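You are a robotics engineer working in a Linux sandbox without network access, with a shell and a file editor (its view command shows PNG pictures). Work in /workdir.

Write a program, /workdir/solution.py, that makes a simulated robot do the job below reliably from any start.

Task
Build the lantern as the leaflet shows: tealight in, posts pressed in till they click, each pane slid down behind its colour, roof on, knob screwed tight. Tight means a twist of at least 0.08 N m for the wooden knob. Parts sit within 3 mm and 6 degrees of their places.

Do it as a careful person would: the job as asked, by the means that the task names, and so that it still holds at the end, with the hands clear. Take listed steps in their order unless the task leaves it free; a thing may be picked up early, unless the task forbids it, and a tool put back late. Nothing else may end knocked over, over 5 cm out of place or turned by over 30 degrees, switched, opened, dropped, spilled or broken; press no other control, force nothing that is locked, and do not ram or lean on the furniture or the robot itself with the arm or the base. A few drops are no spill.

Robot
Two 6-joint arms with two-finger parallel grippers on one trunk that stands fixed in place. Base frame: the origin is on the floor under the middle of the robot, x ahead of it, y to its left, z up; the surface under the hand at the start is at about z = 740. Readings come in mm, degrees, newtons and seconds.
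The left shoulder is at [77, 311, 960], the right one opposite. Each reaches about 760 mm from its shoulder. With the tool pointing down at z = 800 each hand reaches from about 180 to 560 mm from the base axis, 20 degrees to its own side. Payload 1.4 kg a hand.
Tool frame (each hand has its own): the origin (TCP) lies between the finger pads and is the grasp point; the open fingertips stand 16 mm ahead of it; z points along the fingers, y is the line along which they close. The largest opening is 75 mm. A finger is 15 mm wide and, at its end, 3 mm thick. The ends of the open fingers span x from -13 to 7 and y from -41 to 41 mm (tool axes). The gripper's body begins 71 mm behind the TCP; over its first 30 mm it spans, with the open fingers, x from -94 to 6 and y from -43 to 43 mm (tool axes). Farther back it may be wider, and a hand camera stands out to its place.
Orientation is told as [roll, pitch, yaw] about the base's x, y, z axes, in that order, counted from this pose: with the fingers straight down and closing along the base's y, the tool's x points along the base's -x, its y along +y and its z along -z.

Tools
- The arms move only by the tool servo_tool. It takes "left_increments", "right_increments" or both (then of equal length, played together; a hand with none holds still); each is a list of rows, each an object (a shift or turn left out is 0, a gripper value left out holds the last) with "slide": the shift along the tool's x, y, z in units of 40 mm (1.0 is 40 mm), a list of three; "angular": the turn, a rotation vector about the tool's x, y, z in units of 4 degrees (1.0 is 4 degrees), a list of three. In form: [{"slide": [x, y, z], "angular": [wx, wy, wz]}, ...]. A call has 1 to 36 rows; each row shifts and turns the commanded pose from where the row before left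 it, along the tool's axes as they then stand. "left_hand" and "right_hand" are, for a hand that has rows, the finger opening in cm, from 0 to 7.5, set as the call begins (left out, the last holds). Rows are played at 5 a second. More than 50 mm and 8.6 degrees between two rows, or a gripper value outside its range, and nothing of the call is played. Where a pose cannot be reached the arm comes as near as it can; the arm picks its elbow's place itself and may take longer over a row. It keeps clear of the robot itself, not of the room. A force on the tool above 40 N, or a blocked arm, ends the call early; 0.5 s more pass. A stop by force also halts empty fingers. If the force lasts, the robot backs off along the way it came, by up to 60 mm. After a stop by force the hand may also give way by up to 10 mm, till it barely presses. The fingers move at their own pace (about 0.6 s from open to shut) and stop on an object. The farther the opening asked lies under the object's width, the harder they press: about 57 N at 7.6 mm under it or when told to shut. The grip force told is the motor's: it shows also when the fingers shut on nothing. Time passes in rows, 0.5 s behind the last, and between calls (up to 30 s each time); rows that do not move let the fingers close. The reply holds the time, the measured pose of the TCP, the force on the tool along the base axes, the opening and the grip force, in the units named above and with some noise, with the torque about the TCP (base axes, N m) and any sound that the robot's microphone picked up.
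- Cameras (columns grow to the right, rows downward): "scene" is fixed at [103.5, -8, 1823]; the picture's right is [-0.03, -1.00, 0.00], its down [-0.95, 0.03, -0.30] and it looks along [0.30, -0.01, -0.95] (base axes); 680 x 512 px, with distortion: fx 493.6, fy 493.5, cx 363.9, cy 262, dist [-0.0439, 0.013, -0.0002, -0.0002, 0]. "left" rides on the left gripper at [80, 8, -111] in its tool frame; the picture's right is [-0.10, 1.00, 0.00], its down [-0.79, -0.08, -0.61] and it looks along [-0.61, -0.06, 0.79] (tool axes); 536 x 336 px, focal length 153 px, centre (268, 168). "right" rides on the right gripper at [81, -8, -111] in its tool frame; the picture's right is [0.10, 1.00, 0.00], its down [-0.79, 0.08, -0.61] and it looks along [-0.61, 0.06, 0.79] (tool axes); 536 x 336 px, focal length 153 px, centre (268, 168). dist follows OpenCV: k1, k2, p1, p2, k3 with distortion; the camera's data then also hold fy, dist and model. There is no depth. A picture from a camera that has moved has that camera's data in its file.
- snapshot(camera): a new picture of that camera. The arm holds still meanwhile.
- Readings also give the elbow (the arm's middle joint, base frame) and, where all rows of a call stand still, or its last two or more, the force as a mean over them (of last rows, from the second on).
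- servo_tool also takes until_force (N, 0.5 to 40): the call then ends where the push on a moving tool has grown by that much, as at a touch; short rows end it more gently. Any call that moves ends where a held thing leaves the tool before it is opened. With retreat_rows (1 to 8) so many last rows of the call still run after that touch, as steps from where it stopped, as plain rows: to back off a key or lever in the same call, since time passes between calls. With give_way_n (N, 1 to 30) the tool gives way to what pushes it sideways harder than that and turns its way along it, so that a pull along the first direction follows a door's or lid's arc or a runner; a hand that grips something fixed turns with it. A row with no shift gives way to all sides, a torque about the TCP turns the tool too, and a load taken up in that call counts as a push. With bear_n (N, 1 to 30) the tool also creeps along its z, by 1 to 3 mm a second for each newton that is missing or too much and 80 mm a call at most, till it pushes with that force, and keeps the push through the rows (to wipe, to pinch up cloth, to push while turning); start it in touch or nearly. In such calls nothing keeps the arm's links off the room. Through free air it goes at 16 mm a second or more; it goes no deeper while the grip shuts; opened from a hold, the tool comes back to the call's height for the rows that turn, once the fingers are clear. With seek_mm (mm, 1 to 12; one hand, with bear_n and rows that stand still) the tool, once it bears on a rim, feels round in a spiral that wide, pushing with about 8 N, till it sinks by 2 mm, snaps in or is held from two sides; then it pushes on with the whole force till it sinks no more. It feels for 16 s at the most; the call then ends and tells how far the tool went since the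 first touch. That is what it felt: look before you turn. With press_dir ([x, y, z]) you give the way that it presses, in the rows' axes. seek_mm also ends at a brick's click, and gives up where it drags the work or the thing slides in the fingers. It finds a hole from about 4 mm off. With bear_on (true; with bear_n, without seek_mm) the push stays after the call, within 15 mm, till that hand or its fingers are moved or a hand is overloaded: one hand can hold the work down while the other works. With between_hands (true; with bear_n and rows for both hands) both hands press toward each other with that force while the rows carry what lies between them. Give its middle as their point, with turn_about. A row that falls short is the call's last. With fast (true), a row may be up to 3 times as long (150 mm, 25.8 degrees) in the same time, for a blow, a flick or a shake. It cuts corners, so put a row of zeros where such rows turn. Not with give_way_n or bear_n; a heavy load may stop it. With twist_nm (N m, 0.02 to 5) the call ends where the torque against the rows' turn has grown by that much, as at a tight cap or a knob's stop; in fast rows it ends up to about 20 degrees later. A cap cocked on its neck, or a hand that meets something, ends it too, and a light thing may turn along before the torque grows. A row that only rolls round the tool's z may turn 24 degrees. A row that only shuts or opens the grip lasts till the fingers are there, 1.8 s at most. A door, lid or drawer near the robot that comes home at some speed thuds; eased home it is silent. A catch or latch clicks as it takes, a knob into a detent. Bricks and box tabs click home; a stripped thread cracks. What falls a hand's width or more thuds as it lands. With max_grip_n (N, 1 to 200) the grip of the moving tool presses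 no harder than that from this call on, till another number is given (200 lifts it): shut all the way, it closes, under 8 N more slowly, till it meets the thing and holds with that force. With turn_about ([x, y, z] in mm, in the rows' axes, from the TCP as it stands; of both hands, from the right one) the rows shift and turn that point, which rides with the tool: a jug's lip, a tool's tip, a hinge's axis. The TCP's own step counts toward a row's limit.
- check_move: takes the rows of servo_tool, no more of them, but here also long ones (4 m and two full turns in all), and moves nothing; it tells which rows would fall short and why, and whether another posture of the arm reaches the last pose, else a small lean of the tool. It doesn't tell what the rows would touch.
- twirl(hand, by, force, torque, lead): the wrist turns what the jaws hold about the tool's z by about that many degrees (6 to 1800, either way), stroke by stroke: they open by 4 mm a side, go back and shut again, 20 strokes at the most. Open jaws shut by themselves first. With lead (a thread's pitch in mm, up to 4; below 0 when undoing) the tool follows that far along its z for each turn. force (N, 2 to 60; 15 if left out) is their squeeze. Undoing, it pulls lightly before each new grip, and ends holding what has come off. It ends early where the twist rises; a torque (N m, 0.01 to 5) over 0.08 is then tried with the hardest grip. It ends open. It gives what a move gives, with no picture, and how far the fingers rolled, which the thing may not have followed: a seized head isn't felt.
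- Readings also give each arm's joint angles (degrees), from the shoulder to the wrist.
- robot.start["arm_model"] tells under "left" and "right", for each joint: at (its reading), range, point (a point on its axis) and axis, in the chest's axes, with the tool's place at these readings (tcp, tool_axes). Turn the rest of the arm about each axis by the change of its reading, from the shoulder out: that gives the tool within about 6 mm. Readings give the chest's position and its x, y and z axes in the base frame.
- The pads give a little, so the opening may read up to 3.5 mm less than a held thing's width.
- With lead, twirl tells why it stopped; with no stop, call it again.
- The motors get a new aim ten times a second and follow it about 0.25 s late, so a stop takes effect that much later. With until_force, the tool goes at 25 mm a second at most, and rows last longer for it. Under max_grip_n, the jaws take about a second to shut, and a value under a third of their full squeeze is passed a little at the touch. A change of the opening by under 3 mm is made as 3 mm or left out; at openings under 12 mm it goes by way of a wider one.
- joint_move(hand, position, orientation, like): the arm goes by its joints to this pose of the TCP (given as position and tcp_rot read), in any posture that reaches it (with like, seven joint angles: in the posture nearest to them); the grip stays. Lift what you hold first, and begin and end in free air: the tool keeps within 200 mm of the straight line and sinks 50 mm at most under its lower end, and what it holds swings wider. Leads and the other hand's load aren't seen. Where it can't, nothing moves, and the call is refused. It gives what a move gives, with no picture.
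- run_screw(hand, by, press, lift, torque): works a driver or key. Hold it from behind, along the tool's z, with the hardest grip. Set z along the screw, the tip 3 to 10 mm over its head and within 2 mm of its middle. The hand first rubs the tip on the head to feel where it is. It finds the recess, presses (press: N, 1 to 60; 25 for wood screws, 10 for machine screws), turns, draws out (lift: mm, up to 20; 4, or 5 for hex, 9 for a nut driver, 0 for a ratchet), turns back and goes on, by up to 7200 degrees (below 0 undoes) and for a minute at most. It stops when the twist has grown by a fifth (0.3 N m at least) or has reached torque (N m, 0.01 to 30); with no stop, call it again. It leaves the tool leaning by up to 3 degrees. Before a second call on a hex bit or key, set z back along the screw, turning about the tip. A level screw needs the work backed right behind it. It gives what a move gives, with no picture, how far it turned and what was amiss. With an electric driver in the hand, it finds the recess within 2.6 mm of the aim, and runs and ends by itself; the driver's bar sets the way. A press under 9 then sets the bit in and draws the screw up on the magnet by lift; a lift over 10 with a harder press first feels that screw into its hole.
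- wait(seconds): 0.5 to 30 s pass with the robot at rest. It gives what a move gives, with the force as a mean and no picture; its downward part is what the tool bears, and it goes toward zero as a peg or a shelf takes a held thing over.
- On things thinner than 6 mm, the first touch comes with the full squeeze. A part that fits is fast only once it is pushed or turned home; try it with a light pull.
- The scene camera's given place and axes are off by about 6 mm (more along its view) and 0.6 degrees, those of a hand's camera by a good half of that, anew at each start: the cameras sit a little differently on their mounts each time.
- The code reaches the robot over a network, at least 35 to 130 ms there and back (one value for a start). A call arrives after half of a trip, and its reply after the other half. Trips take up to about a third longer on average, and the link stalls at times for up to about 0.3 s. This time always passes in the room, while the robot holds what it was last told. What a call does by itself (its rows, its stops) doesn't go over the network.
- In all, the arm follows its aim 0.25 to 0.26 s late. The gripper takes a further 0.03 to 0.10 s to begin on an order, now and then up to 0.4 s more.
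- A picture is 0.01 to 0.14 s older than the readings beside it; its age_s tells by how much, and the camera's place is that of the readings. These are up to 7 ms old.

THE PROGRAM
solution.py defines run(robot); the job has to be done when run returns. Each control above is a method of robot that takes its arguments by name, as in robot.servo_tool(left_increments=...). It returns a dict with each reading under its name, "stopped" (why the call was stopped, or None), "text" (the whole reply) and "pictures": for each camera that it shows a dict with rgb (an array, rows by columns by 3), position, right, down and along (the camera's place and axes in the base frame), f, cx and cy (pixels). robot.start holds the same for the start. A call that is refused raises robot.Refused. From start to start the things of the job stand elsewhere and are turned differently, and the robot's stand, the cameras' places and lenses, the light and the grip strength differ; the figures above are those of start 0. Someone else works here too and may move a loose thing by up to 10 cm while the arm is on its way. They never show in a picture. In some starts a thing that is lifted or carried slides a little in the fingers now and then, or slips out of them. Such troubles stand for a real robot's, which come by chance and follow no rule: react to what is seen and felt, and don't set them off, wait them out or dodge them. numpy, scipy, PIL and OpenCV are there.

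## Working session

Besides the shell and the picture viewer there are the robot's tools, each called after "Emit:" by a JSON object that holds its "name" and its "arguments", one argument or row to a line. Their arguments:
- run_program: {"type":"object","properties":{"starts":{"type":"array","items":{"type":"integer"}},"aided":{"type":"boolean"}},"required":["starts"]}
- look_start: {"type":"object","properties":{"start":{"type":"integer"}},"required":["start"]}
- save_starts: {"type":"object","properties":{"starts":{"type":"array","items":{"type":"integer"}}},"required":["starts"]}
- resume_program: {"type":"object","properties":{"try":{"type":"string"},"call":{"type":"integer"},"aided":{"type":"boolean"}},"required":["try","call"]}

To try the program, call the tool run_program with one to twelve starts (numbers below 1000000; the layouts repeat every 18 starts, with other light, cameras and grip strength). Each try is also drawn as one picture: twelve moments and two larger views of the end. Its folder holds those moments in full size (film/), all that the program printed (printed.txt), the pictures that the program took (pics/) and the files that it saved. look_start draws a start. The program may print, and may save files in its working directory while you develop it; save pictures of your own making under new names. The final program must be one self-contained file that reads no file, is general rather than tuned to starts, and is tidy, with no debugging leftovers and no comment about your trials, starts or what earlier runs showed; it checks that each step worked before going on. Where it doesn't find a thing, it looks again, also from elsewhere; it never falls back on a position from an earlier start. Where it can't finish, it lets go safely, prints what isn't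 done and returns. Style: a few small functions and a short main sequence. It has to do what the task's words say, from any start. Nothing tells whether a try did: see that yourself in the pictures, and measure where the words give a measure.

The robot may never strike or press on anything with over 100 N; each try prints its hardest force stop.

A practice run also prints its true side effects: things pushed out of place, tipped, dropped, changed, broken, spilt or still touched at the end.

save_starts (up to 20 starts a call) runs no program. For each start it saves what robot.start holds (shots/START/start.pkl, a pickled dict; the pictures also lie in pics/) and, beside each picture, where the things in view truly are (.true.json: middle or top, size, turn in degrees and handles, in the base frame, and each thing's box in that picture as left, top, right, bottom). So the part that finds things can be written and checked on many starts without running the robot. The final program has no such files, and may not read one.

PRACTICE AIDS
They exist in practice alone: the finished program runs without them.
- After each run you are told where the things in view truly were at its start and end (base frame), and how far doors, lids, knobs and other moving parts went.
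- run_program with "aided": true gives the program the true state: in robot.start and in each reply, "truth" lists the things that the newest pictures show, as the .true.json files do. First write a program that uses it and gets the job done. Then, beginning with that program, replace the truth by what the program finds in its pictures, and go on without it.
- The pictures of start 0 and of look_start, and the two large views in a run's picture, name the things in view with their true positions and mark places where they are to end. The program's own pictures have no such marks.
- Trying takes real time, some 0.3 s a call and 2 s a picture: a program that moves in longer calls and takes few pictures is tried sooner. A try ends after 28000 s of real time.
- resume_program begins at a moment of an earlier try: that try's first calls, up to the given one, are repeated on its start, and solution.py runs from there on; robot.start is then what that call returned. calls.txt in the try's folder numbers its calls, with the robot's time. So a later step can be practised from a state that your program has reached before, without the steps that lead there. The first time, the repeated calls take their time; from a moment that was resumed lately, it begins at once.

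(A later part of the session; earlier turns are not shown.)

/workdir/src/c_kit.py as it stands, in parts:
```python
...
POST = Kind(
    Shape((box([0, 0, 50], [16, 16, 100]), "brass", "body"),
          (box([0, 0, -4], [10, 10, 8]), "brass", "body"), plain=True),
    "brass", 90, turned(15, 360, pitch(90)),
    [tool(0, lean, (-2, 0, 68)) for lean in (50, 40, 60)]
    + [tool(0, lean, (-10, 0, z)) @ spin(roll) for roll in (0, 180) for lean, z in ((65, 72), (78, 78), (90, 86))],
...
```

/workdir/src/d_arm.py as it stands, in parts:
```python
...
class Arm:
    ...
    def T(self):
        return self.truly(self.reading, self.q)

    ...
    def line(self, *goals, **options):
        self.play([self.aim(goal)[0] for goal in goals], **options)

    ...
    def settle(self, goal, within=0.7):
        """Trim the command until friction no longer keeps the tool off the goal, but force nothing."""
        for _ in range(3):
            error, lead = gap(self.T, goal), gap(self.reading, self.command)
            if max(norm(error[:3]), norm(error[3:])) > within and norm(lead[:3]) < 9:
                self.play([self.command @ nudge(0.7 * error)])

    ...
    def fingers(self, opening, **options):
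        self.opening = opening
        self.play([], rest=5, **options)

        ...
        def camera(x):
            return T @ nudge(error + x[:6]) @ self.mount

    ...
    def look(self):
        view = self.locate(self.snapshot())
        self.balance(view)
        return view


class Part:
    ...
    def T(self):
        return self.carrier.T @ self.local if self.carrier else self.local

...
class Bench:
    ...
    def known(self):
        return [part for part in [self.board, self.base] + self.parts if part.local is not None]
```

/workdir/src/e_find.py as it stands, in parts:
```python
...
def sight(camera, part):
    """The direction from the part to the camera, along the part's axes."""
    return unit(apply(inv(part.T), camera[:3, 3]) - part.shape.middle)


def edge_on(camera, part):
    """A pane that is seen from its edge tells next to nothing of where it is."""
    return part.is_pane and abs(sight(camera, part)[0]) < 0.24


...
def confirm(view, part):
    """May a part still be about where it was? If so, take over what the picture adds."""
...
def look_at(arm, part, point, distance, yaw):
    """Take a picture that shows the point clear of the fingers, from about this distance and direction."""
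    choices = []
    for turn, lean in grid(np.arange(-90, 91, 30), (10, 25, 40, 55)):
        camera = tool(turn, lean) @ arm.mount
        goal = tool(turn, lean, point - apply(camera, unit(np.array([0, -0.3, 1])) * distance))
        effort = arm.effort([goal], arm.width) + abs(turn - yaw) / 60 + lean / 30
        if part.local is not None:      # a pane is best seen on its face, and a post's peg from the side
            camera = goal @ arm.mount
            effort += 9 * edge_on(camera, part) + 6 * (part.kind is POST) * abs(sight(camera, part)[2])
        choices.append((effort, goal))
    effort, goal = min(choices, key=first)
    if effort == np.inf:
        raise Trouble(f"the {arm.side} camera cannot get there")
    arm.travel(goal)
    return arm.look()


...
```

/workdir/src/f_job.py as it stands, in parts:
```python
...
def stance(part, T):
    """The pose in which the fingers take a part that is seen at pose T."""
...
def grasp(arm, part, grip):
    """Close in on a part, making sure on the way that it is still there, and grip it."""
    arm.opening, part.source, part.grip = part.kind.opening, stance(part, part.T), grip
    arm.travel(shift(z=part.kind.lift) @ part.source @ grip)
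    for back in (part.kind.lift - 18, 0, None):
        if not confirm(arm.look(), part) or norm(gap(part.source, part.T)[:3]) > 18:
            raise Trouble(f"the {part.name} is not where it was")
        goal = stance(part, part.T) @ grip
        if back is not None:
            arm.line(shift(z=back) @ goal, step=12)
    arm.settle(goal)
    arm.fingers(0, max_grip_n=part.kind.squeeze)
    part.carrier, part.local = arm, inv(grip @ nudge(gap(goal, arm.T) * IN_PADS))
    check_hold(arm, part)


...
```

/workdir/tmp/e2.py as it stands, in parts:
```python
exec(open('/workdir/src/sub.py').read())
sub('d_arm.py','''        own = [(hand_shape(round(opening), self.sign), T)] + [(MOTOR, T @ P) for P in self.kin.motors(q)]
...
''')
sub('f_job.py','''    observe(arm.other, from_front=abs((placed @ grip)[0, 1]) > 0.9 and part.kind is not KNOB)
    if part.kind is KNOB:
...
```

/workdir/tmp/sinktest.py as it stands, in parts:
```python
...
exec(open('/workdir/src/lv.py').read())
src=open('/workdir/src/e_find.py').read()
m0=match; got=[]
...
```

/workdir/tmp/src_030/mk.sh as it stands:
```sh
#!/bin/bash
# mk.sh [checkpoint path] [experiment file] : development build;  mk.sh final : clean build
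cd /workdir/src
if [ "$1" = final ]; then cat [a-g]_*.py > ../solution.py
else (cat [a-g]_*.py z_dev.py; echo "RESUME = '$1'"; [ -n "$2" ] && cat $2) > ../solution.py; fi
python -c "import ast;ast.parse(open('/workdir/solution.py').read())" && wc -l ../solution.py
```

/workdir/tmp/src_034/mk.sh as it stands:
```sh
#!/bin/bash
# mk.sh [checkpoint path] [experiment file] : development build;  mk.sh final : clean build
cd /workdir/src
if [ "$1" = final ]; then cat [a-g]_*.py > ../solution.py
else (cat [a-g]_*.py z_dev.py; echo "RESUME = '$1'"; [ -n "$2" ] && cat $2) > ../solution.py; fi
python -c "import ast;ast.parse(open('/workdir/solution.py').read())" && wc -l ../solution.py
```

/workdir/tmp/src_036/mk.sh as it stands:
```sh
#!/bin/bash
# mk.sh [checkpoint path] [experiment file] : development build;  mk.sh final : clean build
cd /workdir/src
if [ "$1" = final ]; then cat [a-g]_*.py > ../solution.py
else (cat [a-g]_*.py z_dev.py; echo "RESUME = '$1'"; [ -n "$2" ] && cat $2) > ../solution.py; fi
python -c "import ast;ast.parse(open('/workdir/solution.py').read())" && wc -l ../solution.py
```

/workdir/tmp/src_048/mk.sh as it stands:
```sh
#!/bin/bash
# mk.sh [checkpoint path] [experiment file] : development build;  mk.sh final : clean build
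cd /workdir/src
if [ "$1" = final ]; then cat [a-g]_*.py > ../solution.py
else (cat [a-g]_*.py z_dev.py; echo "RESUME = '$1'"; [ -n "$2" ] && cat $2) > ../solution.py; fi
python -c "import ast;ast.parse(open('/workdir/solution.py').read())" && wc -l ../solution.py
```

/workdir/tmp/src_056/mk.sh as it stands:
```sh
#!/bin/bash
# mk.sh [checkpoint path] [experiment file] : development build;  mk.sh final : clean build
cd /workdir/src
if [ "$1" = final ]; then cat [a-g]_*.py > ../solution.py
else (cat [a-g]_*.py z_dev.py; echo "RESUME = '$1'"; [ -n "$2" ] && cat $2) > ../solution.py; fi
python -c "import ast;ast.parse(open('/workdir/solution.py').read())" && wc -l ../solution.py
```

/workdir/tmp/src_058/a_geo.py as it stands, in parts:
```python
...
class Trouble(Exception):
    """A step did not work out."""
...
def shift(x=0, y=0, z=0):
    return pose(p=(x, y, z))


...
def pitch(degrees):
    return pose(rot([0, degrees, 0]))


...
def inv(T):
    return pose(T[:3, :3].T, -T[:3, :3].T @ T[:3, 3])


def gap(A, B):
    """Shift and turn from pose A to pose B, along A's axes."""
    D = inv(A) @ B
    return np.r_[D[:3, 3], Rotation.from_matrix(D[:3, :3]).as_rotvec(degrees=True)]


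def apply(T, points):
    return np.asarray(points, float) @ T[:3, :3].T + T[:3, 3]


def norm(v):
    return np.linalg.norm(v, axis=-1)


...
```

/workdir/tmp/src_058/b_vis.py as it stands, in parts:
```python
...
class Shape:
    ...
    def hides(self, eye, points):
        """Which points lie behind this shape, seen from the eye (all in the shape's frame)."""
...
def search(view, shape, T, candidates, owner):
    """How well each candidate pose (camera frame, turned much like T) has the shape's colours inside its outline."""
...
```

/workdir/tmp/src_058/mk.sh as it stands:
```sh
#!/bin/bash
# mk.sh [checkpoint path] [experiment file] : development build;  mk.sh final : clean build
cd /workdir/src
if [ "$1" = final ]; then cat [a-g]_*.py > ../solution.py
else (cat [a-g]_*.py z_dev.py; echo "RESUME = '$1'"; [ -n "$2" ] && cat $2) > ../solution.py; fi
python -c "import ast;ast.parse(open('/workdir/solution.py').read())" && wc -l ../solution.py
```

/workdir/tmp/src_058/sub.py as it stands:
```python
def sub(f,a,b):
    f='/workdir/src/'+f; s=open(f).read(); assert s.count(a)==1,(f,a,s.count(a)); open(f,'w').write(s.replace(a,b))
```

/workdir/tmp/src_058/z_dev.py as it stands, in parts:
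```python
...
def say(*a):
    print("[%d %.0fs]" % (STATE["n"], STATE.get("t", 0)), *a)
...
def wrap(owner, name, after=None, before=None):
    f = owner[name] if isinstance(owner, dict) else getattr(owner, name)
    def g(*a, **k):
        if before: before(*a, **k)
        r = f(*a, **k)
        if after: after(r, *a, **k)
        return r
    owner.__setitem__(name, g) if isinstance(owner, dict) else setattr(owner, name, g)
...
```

View /workdir/tmp/a.png

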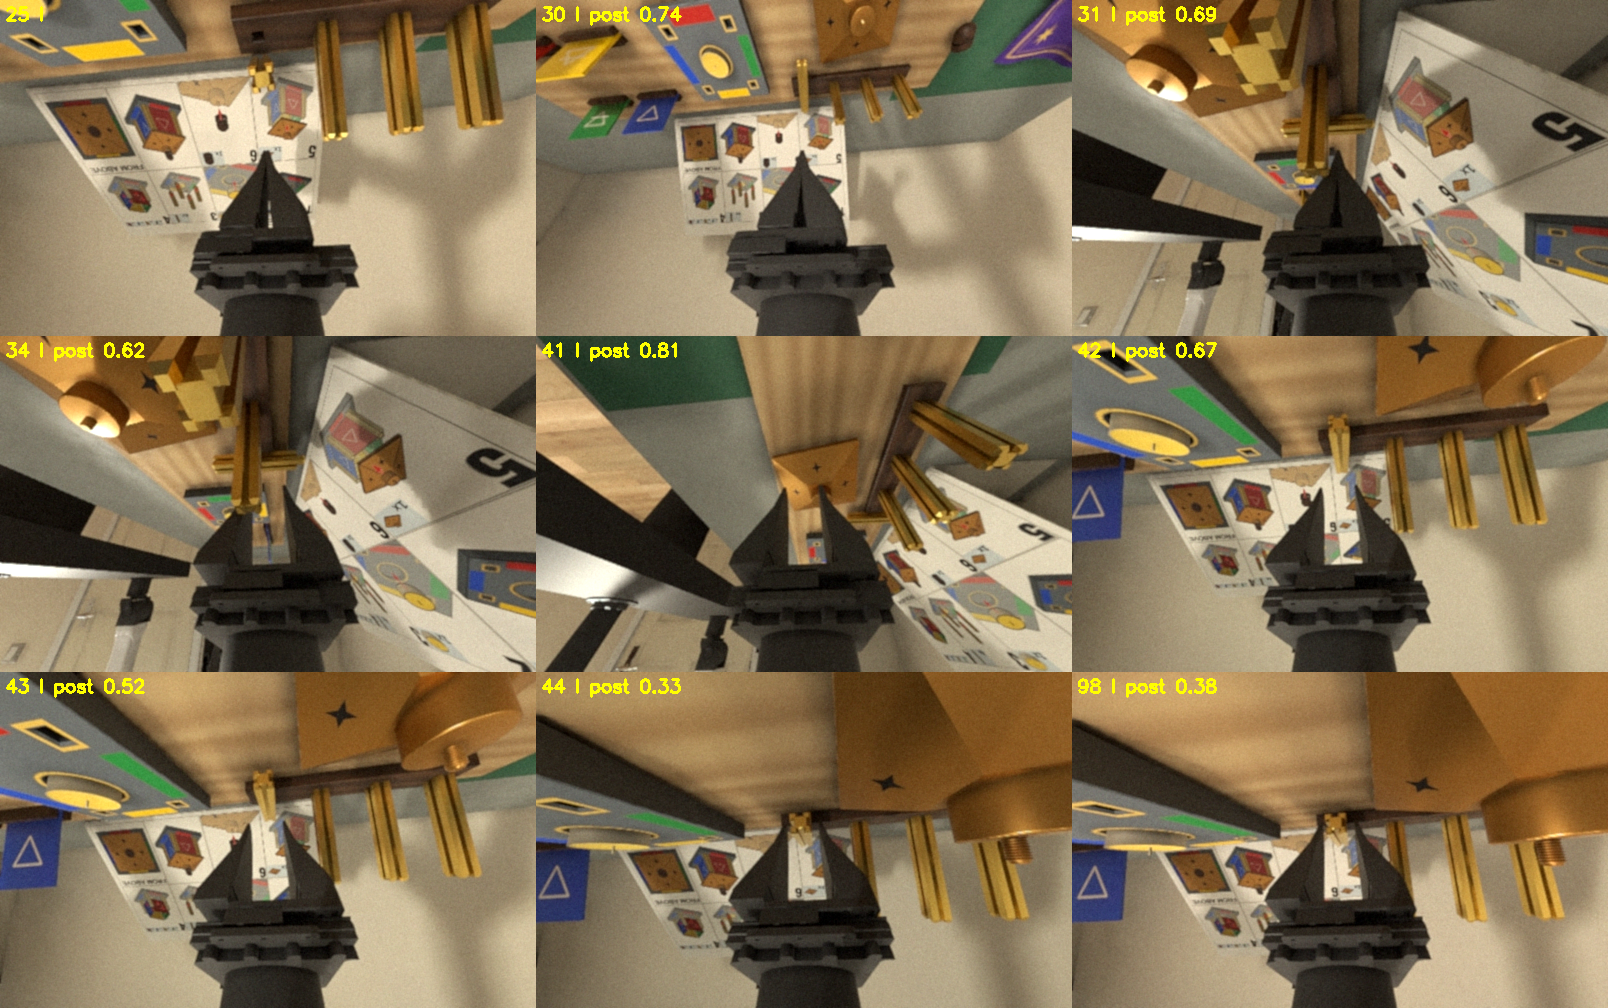

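```bash
cd /workdir; cat > tmp/conf2.py <<'E'
import glob,re,numpy as np,collections
C=collections.Counter()
for f in sorted(glob.glob('runs/04[4-9]*/printed.txt')+glob.glob('runs/0[56]*/printed.txt')):
    stage=0; last=None
    for l in open(f):
        if ' plan ' in l or 'trying again' in l and 'not where' not in l: stage=0
        m=re.search(r'confirm (.*?) \[(\d+)\] ([\d.]+).*est \[(.*?)\] true \[(.*?)\]',l)
        if m: stage+=1; last=(m[1],m[2],m[3],np.linalg.norm(np.array(m[4].split(),float)-np.array(m[5].split(),float)))
        if 'not where it was' in l and last:
            k=(last[0].split()[-1],stage,'there' if last[3]<6 else 'gone'); C[k,f[5:-12]]+=1; stage=0; last=None
D=collections.defaultdict(list)
for (k,f),n in C.items(): D[k].append('%s x%d'%(f,n))
for k in sorted(D): print(k,D[k])
E
python tmp/conf2.py | cut -c1-250; grep -B14 "does not sit" runs/062_start217/printed.txt runs/062_start264/printed.txt | grep "at_home\|sink\|watch" | cut -c16-210; grep -B8 -A3 "met something" runs/062_start271/printed.txt | cut -c1-230
```

```text
('knob', 1, 'gone') ['054_start203 x4', '056_start114 x3', '056_start118 x1', '056_start119 x1', '056_start120 x2', '056_start121 x2', '056_start200 x3', '056_start203 x1', '057_start55 x1']
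('knob', 2, 'gone') ['045_start96 x1', '054_start203 x1', '056_start114 x2', '056_start118 x1', '056_start119 x1', '056_start121 x2', '056_start200 x2']
('knob', 3, 'gone') ['056_start120 x1']
('knob', 3, 'there') ['057_start203 x1', '057_start56 x3']
('post', 1, 'gone') ['044_start76 x2', '044_start81 x2', '044_start82 x1', '044_start83 x2', '044_start84 x1', '044_start85 x2', '044_start86 x1', '044_start87 x1', '046_start100 x3', '046_start101 x2', '046_start102 x1', '046_start104 x1', '046_star
('post', 1, 'there') ['044_start80 x4', '044_start83 x2', '044_start86 x2', '044_start87 x1', '046_start100 x2', '046_start101 x1', '046_start102 x4', '046_start104 x4', '047_start102 x1']
('post', 3, 'gone') ['047_start100 x1']
('post', 3, 'there') ['044_start83 x1', '062_start235 x8']
('roof', 1, 'gone') ['045_start89 x1', '058_start133 x1', '058_start134 x1']
17/printed.txt-[46 56s]      watch tealight [18, 19] 0.67 (0.67 0.70) moved [-0.6 -0.  -0.  -0.   0.   0. ] | est [ 0.1 -0.8 16. ] true [ 0. -1. 15.] tilt 1
17/printed.txt-[49 60s]       sink [-0.   0.8  8. ] [ 0.  -0.1  0. ] lag [-1.4 -0.2  0.8] limit 6.2 F [ 4.7  2.8 -0.5] [-0.1  0.  -0.4] 
17/printed.txt-[50 61s]       sink [1.1 0.5 5.6] [ 0.1 -0.2 -0.2] lag [-0.4  0.1  1.8] limit 6.2 F [1.  0.9 3.3] [-0.1 -0.1 -0.2] 
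17/printed.txt-[51 62s]       sink [0.3 0.9 3.5] [ 0.2 -0.3 -0. ] lag [-0.4  0.7  3.2] limit 6.2 F [1.4 1.  3.6] [-0.2 -0.4 -0.2] 
17/printed.txt-[52 63s]       sink [ 0.3 -0.1  2.4] [-0.1  0.1 -0. ] lag [-0.2  0.5  5.6] limit 6.2 F [-2.8 -1.4  6.6] [-0.1 -0.2 -0.2] 
17/printed.txt-[53 64s]       sink [-0.1  0.1  1.2] [-0.2  0.  -0.1] lag [-0.4  0.7  8. ] limit 6.2 F [-1.9 -0.1 10.7] [ 0.1 -0.2 -0.2] 
17/printed.txt-[58 70s]      at_home tealight [20, 21] 0.90 () moved [ 0.3  0.6  2.7  1.1 -6.5 -0. ] | est [0.3 0.9 5. ] true [1. 0. 5.] tilt 7
64/printed.txt-[44 54s]      watch tealight [18, 19] 0.62 (0.62 0.65) moved [-0.4  0.1  0.2 -0.  -0.  -0. ] | est [-0.5  0.9 15.4] true [ 1.  0. 14.] tilt 0
64/printed.txt-[48 58s]       sink [-0.4 -0.3  8.4] [0.1 0.  0.1] lag [-1.4  0.3  0.8] limit 6.3 F [2.  1.3 1.4] [-0.3  0.2 -0.6] 
64/printed.txt-[49 59s]       sink [ 0.2 -0.6  5.8] [0.1 0.  0.1] lag [-1.1 -0.2  1.6] limit 6.3 F [-5.3 -3.6  2.4] [-0.4  0.2 -0.6] 
64/printed.txt-[50 60s]       sink [-1.3  0.2  3.2] [-0.3  0.2 -0.4] lag [-2.4  0.4  2.5] limit 6.3 F [-8.4 -7.8  5.5] [ 0.1  0.4 -0.4] 
64/printed.txt-[51 61s]       sink [-0.9 -0.4  2.4] [-0.2  0.3 -0.3] lag [-2.8 -0.   5.2] limit 6.3 F [-7.3 -4.7  6.8] [ 0.3  0.7 -0.3] 
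64/printed.txt-[52 62s]       sink [-0.  -0.1 -0.8] [-0.  -0.1 -0.3] lag [-2.6 -0.   5.4] limit 6.3 F [-6.  -1.9 10.7] [ 0.3  0.5 -0. ] 
64/printed.txt-[53 64s]       sink [ 0.5 -0.4 -2.6] [-0.  -0.2  0.1] lag [-2.2 -0.3  7. ] limit 6.3 F [-3.6 -0.5  9.4] [ 0.3  0.4 -0.2] 
64/printed.txt-[58 68s]      at_home tealight [20, 21] 0.93 () moved [ 0.5  0.2  2.2  0.9 -6.2  0.2] | est [0.6 0.4 4.4] true [1. 0. 5.] tilt 6
64/printed.txt-[95 99s]      watch tealight [35, 36] 0.70 (0.70 0.73) moved [ 0.1  0.  -0.4 -0.  -0.5 -0. ] | est [ 0.1  0.4 15.5] true [ 4.  0. 14.] tilt 10
64/printed.txt-[98 103s]       sink [-0.5 -1.1  8.5] [-0.2  0.1 -0.1] lag [ 0.  -0.9  2.1] limit 5.7 F [-0.1 -0.3  1.7] [ 0.2 -0.1 -0.2] 
64/printed.txt-[99 104s]       sink [-0.5 -0.5  4.6] [-0.2  0.1 -0.1] lag [-0.4 -1.   1.7] limit 5.7 F [-3.4 -3.   3.3] [ 0.3  0.1 -0.2] 
64/printed.txt-[100 105s]       sink [ 0.  -1.2  3.6] [-0.2  0.3 -0.1] lag [-0.1 -2.   4.2] limit 5.7 F [-8.7 -6.1  5.8] [ 0.4  0.4 -0.1] 
64/printed.txt-[101 106s]       sink [-0.1 -0.7  2.3] [-0.  -0.1 -0.1] lag [-0.3 -2.3  6.4] limit 5.7 F [ 0.6  0.7 11.8] [ 0.5  0.2 -0. ] 
64/printed.txt-[106 110s]      at_home tealight [37, 38] 0.92 () moved [ 1.9  0.5  3.3  1.9 -8.8 -0.4] | est [2.1 0.9 5.6] true [3. 0. 6.] tilt 9
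[380 414s]      confirm roof [104] 0.61 (0.61 0.68) moved [ 1.2  0.4 -0.6 -0.5  0.2  0.1] | est [-36.7 220.4  10.2] true [-36. 220.   8.] tilt 0
[382 415s]     look l 105 0.71 jump [ 0.5 -0.4 -1.7  0.3 -0.2  0.1] base [0.2 0.5 0. ]
[382 415s]      confirm roof [105] 0.73 (0.73 0.67) moved [-1.   1.  -0.6 -0.3  0.6  0.1] | est [-37.6 221.5   9.5] true [-36. 220.   8.] tilt 0
[384 417s]     look l 106 0.61 jump [ 0.8  0.  -0.4  0.  -0.1 -0. ] base [ 0.1  0.3 -0. ]
[384 417s]      confirm roof [106] 0.76 (0.76 0.77) moved [-1.3 -0.  -0.1  0.   0.7  0.2] | est [-38.9 221.5   9.5] true [-36. 220.   8.] tilt 0
[387 419s]     settled [ 0.7  0.2 -0.3] [ 0.3  0.  -0.2] lag [ 1.1  0.6 -0.9]
[388 421s]     fingers l 0 -> 28.8 54.7
[389 423s]    !! stopped in row 5 (left hand): the held thing left the tool; the commanded pose is now the measured one []
the left arm met something; trying again
[390 425s]     fingers l 0 -> 0.0 41.2
[392 430s]     swing l [-81.3 222.9 179.5] yaw 0 lean 10 lag [ 0.2  0.1 -0.2]
[393 430s]     look l 107 0.81 jump [ 0.3 -0.2 -0.2 -0.1 -0.   0. ] base [ 0.6  0.5 -0. ]
```

```bash
cd /workdir; grep "at_home tealight" runs/062_start264/printed.txt runs/062_start217/printed.txt | cut -c16-200; cat > tmp/e3.py <<'E'
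exec(open('/workdir/src/sub.py').read())
sub('e_find.py','''    """A pane that is seen from its edge tells next to nothing of where it is."""
    return part.is_pane and abs(sight(camera, part)[0]) < 0.24
''','''    """A pane that is seen from its edge, or a post from its end, tells next to nothing of where it is."""
    x, _, z = np.abs(sight(camera, part))
    return part.is_pane and x < 0.24 or part.kind is POST and z > 0.97


def covered(camera, part, things):
    """The share of the part that other things hide from the camera."""
    points = np.vstack([camera[:3, 3], apply(part.T, part.shape.rim)])
    seen = [(thing.shape, apply(inv(thing.T), points)) for thing in things if thing is not part]
    return np.any([shape.hides(eye, np.array(rim)) for shape, (eye, *rim) in seen], axis=0).mean()
''')
sub('e_find.py','''            effort += 9 * edge_on(camera, part) + 6 * (part.kind is POST) * abs(sight(camera, part)[2])
''','''            effort += 9 * edge_on(camera, part) + 6 * (part.kind is POST) * abs(sight(camera, part)[2])
            effort += 12 * covered(camera, part, arm.bench.known())
''')
sub('f_job.py','''    for back in (part.kind.lift - 18, 0, None):
        if not confirm(arm.look(), part) or norm(gap(part.source, part.T)[:3]) > 18:
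            raise Trouble(f"the {part.name} is not where it was")
        goal = stance(part, part.T) @ grip
        if back is not None:
            arm.line(shift(z=back) @ goal, step=12)
    arm.settle(goal)
''','''    for back in (part.kind.lift - 18, 0):
        if not confirm(arm.look(), part) or norm(gap(part.source, part.T)[:3]) > 18:
            raise Trouble(f"the {part.name} is not where it was")
        arm.line(shift(z=back) @ stance(part, part.T) @ grip, step=12)
    confirm(arm.look(), part)       # this look only trims the aim: from here on, the fingers tell whether it is there
    goal = stance(part, part.T) @ grip
    arm.settle(goal)
''')
E
python tmp/e3.py; cd src; awk 'length>120{print FILENAME": "FNR}' [a-g]_*.py
cat > ../tmp/x_slip.py <<'E'

# lets one post go on purpose just above its rack, to exercise the recovery
_pick, DROPS = pick, {}
def pick(arm, part, grip):
    if not DROPS:
        DROPS["rng"] = rng = np.random.default_rng(int(abs(arm.robot.start["left_position"][0] * 1000 + arm.robot.start["right_position"][2] * 10)))
        DROPS["todo"] = [int(rng.integers(1, 5))]
    k, rng = arm.bench.parts.index(part), DROPS["rng"]
    if k not in DROPS["todo"]:
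        return _pick(arm, part, grip)
    DROPS["todo"].remove(k)
    grasp(arm, part, grip)
    arm.line(shift(z=rng.uniform(35, 56)) @ arm.T, step=8)
    arm.line(shift(*rng.normal(size=2) * 4) @ arm.T @ pitch(rng.normal() * 8), step=8)
    say("DROP", part.name, part.T[:3, 3])
    arm.fingers(min(arm.width + 12, 75))
    raise Trouble("dropped on purpose")
def _early(arm, part):
    if DROPS and not DROPS["todo"]: raise RuntimeError("enough")
wrap(G, "insist", None, _early)
E
./mk.sh "" ../tmp/x_slip.py
```

```text
64/printed.txt:[58 68s]      at_home tealight [20, 21] 0.93 () moved [ 0.5  0.2  2.2  0.9 -6.2  0.2] | est [0.6 0.4 4.4] true [1. 0. 5.] tilt 6
64/printed.txt:[106 110s]      at_home tealight [37, 38] 0.92 () moved [ 1.9  0.5  3.3  1.9 -8.8 -0.4] | est [2.1 0.9 5.6] true [3. 0. 6.] tilt 9
64/printed.txt:[141 144s]      at_home tealight [50, 51] 0.93 () moved [ 0.6  0.7  0.5  0.6 -0.6  0.2] | est [0.7 1.  2.7] true [1. 0. 2.] tilt 0
17/printed.txt:[58 70s]      at_home tealight [20, 21] 0.90 () moved [ 0.3  0.6  2.7  1.1 -6.5 -0. ] | est [0.3 0.9 5. ] true [1. 0. 5.] tilt 7
17/printed.txt:[95 105s]      at_home tealight [33, 34] 0.91 () moved [ 1.2  0.9  0.4  1.1 -1.1  0. ] | est [1.3 1.1 2.6] true [1. 1. 2.] tilt 0
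1571 ../solution.py
```

```bash
cd /workdir/src; sed -i 's/    if DROPS and not DROPS\["todo"\]: raise RuntimeError("enough")/    if part.is_pane: raise RuntimeError("enough")/' ../tmp/x_slip.py; ./mk.sh "" ../tmp/x_slip.py
```

```text
1571 ../solution.py
```

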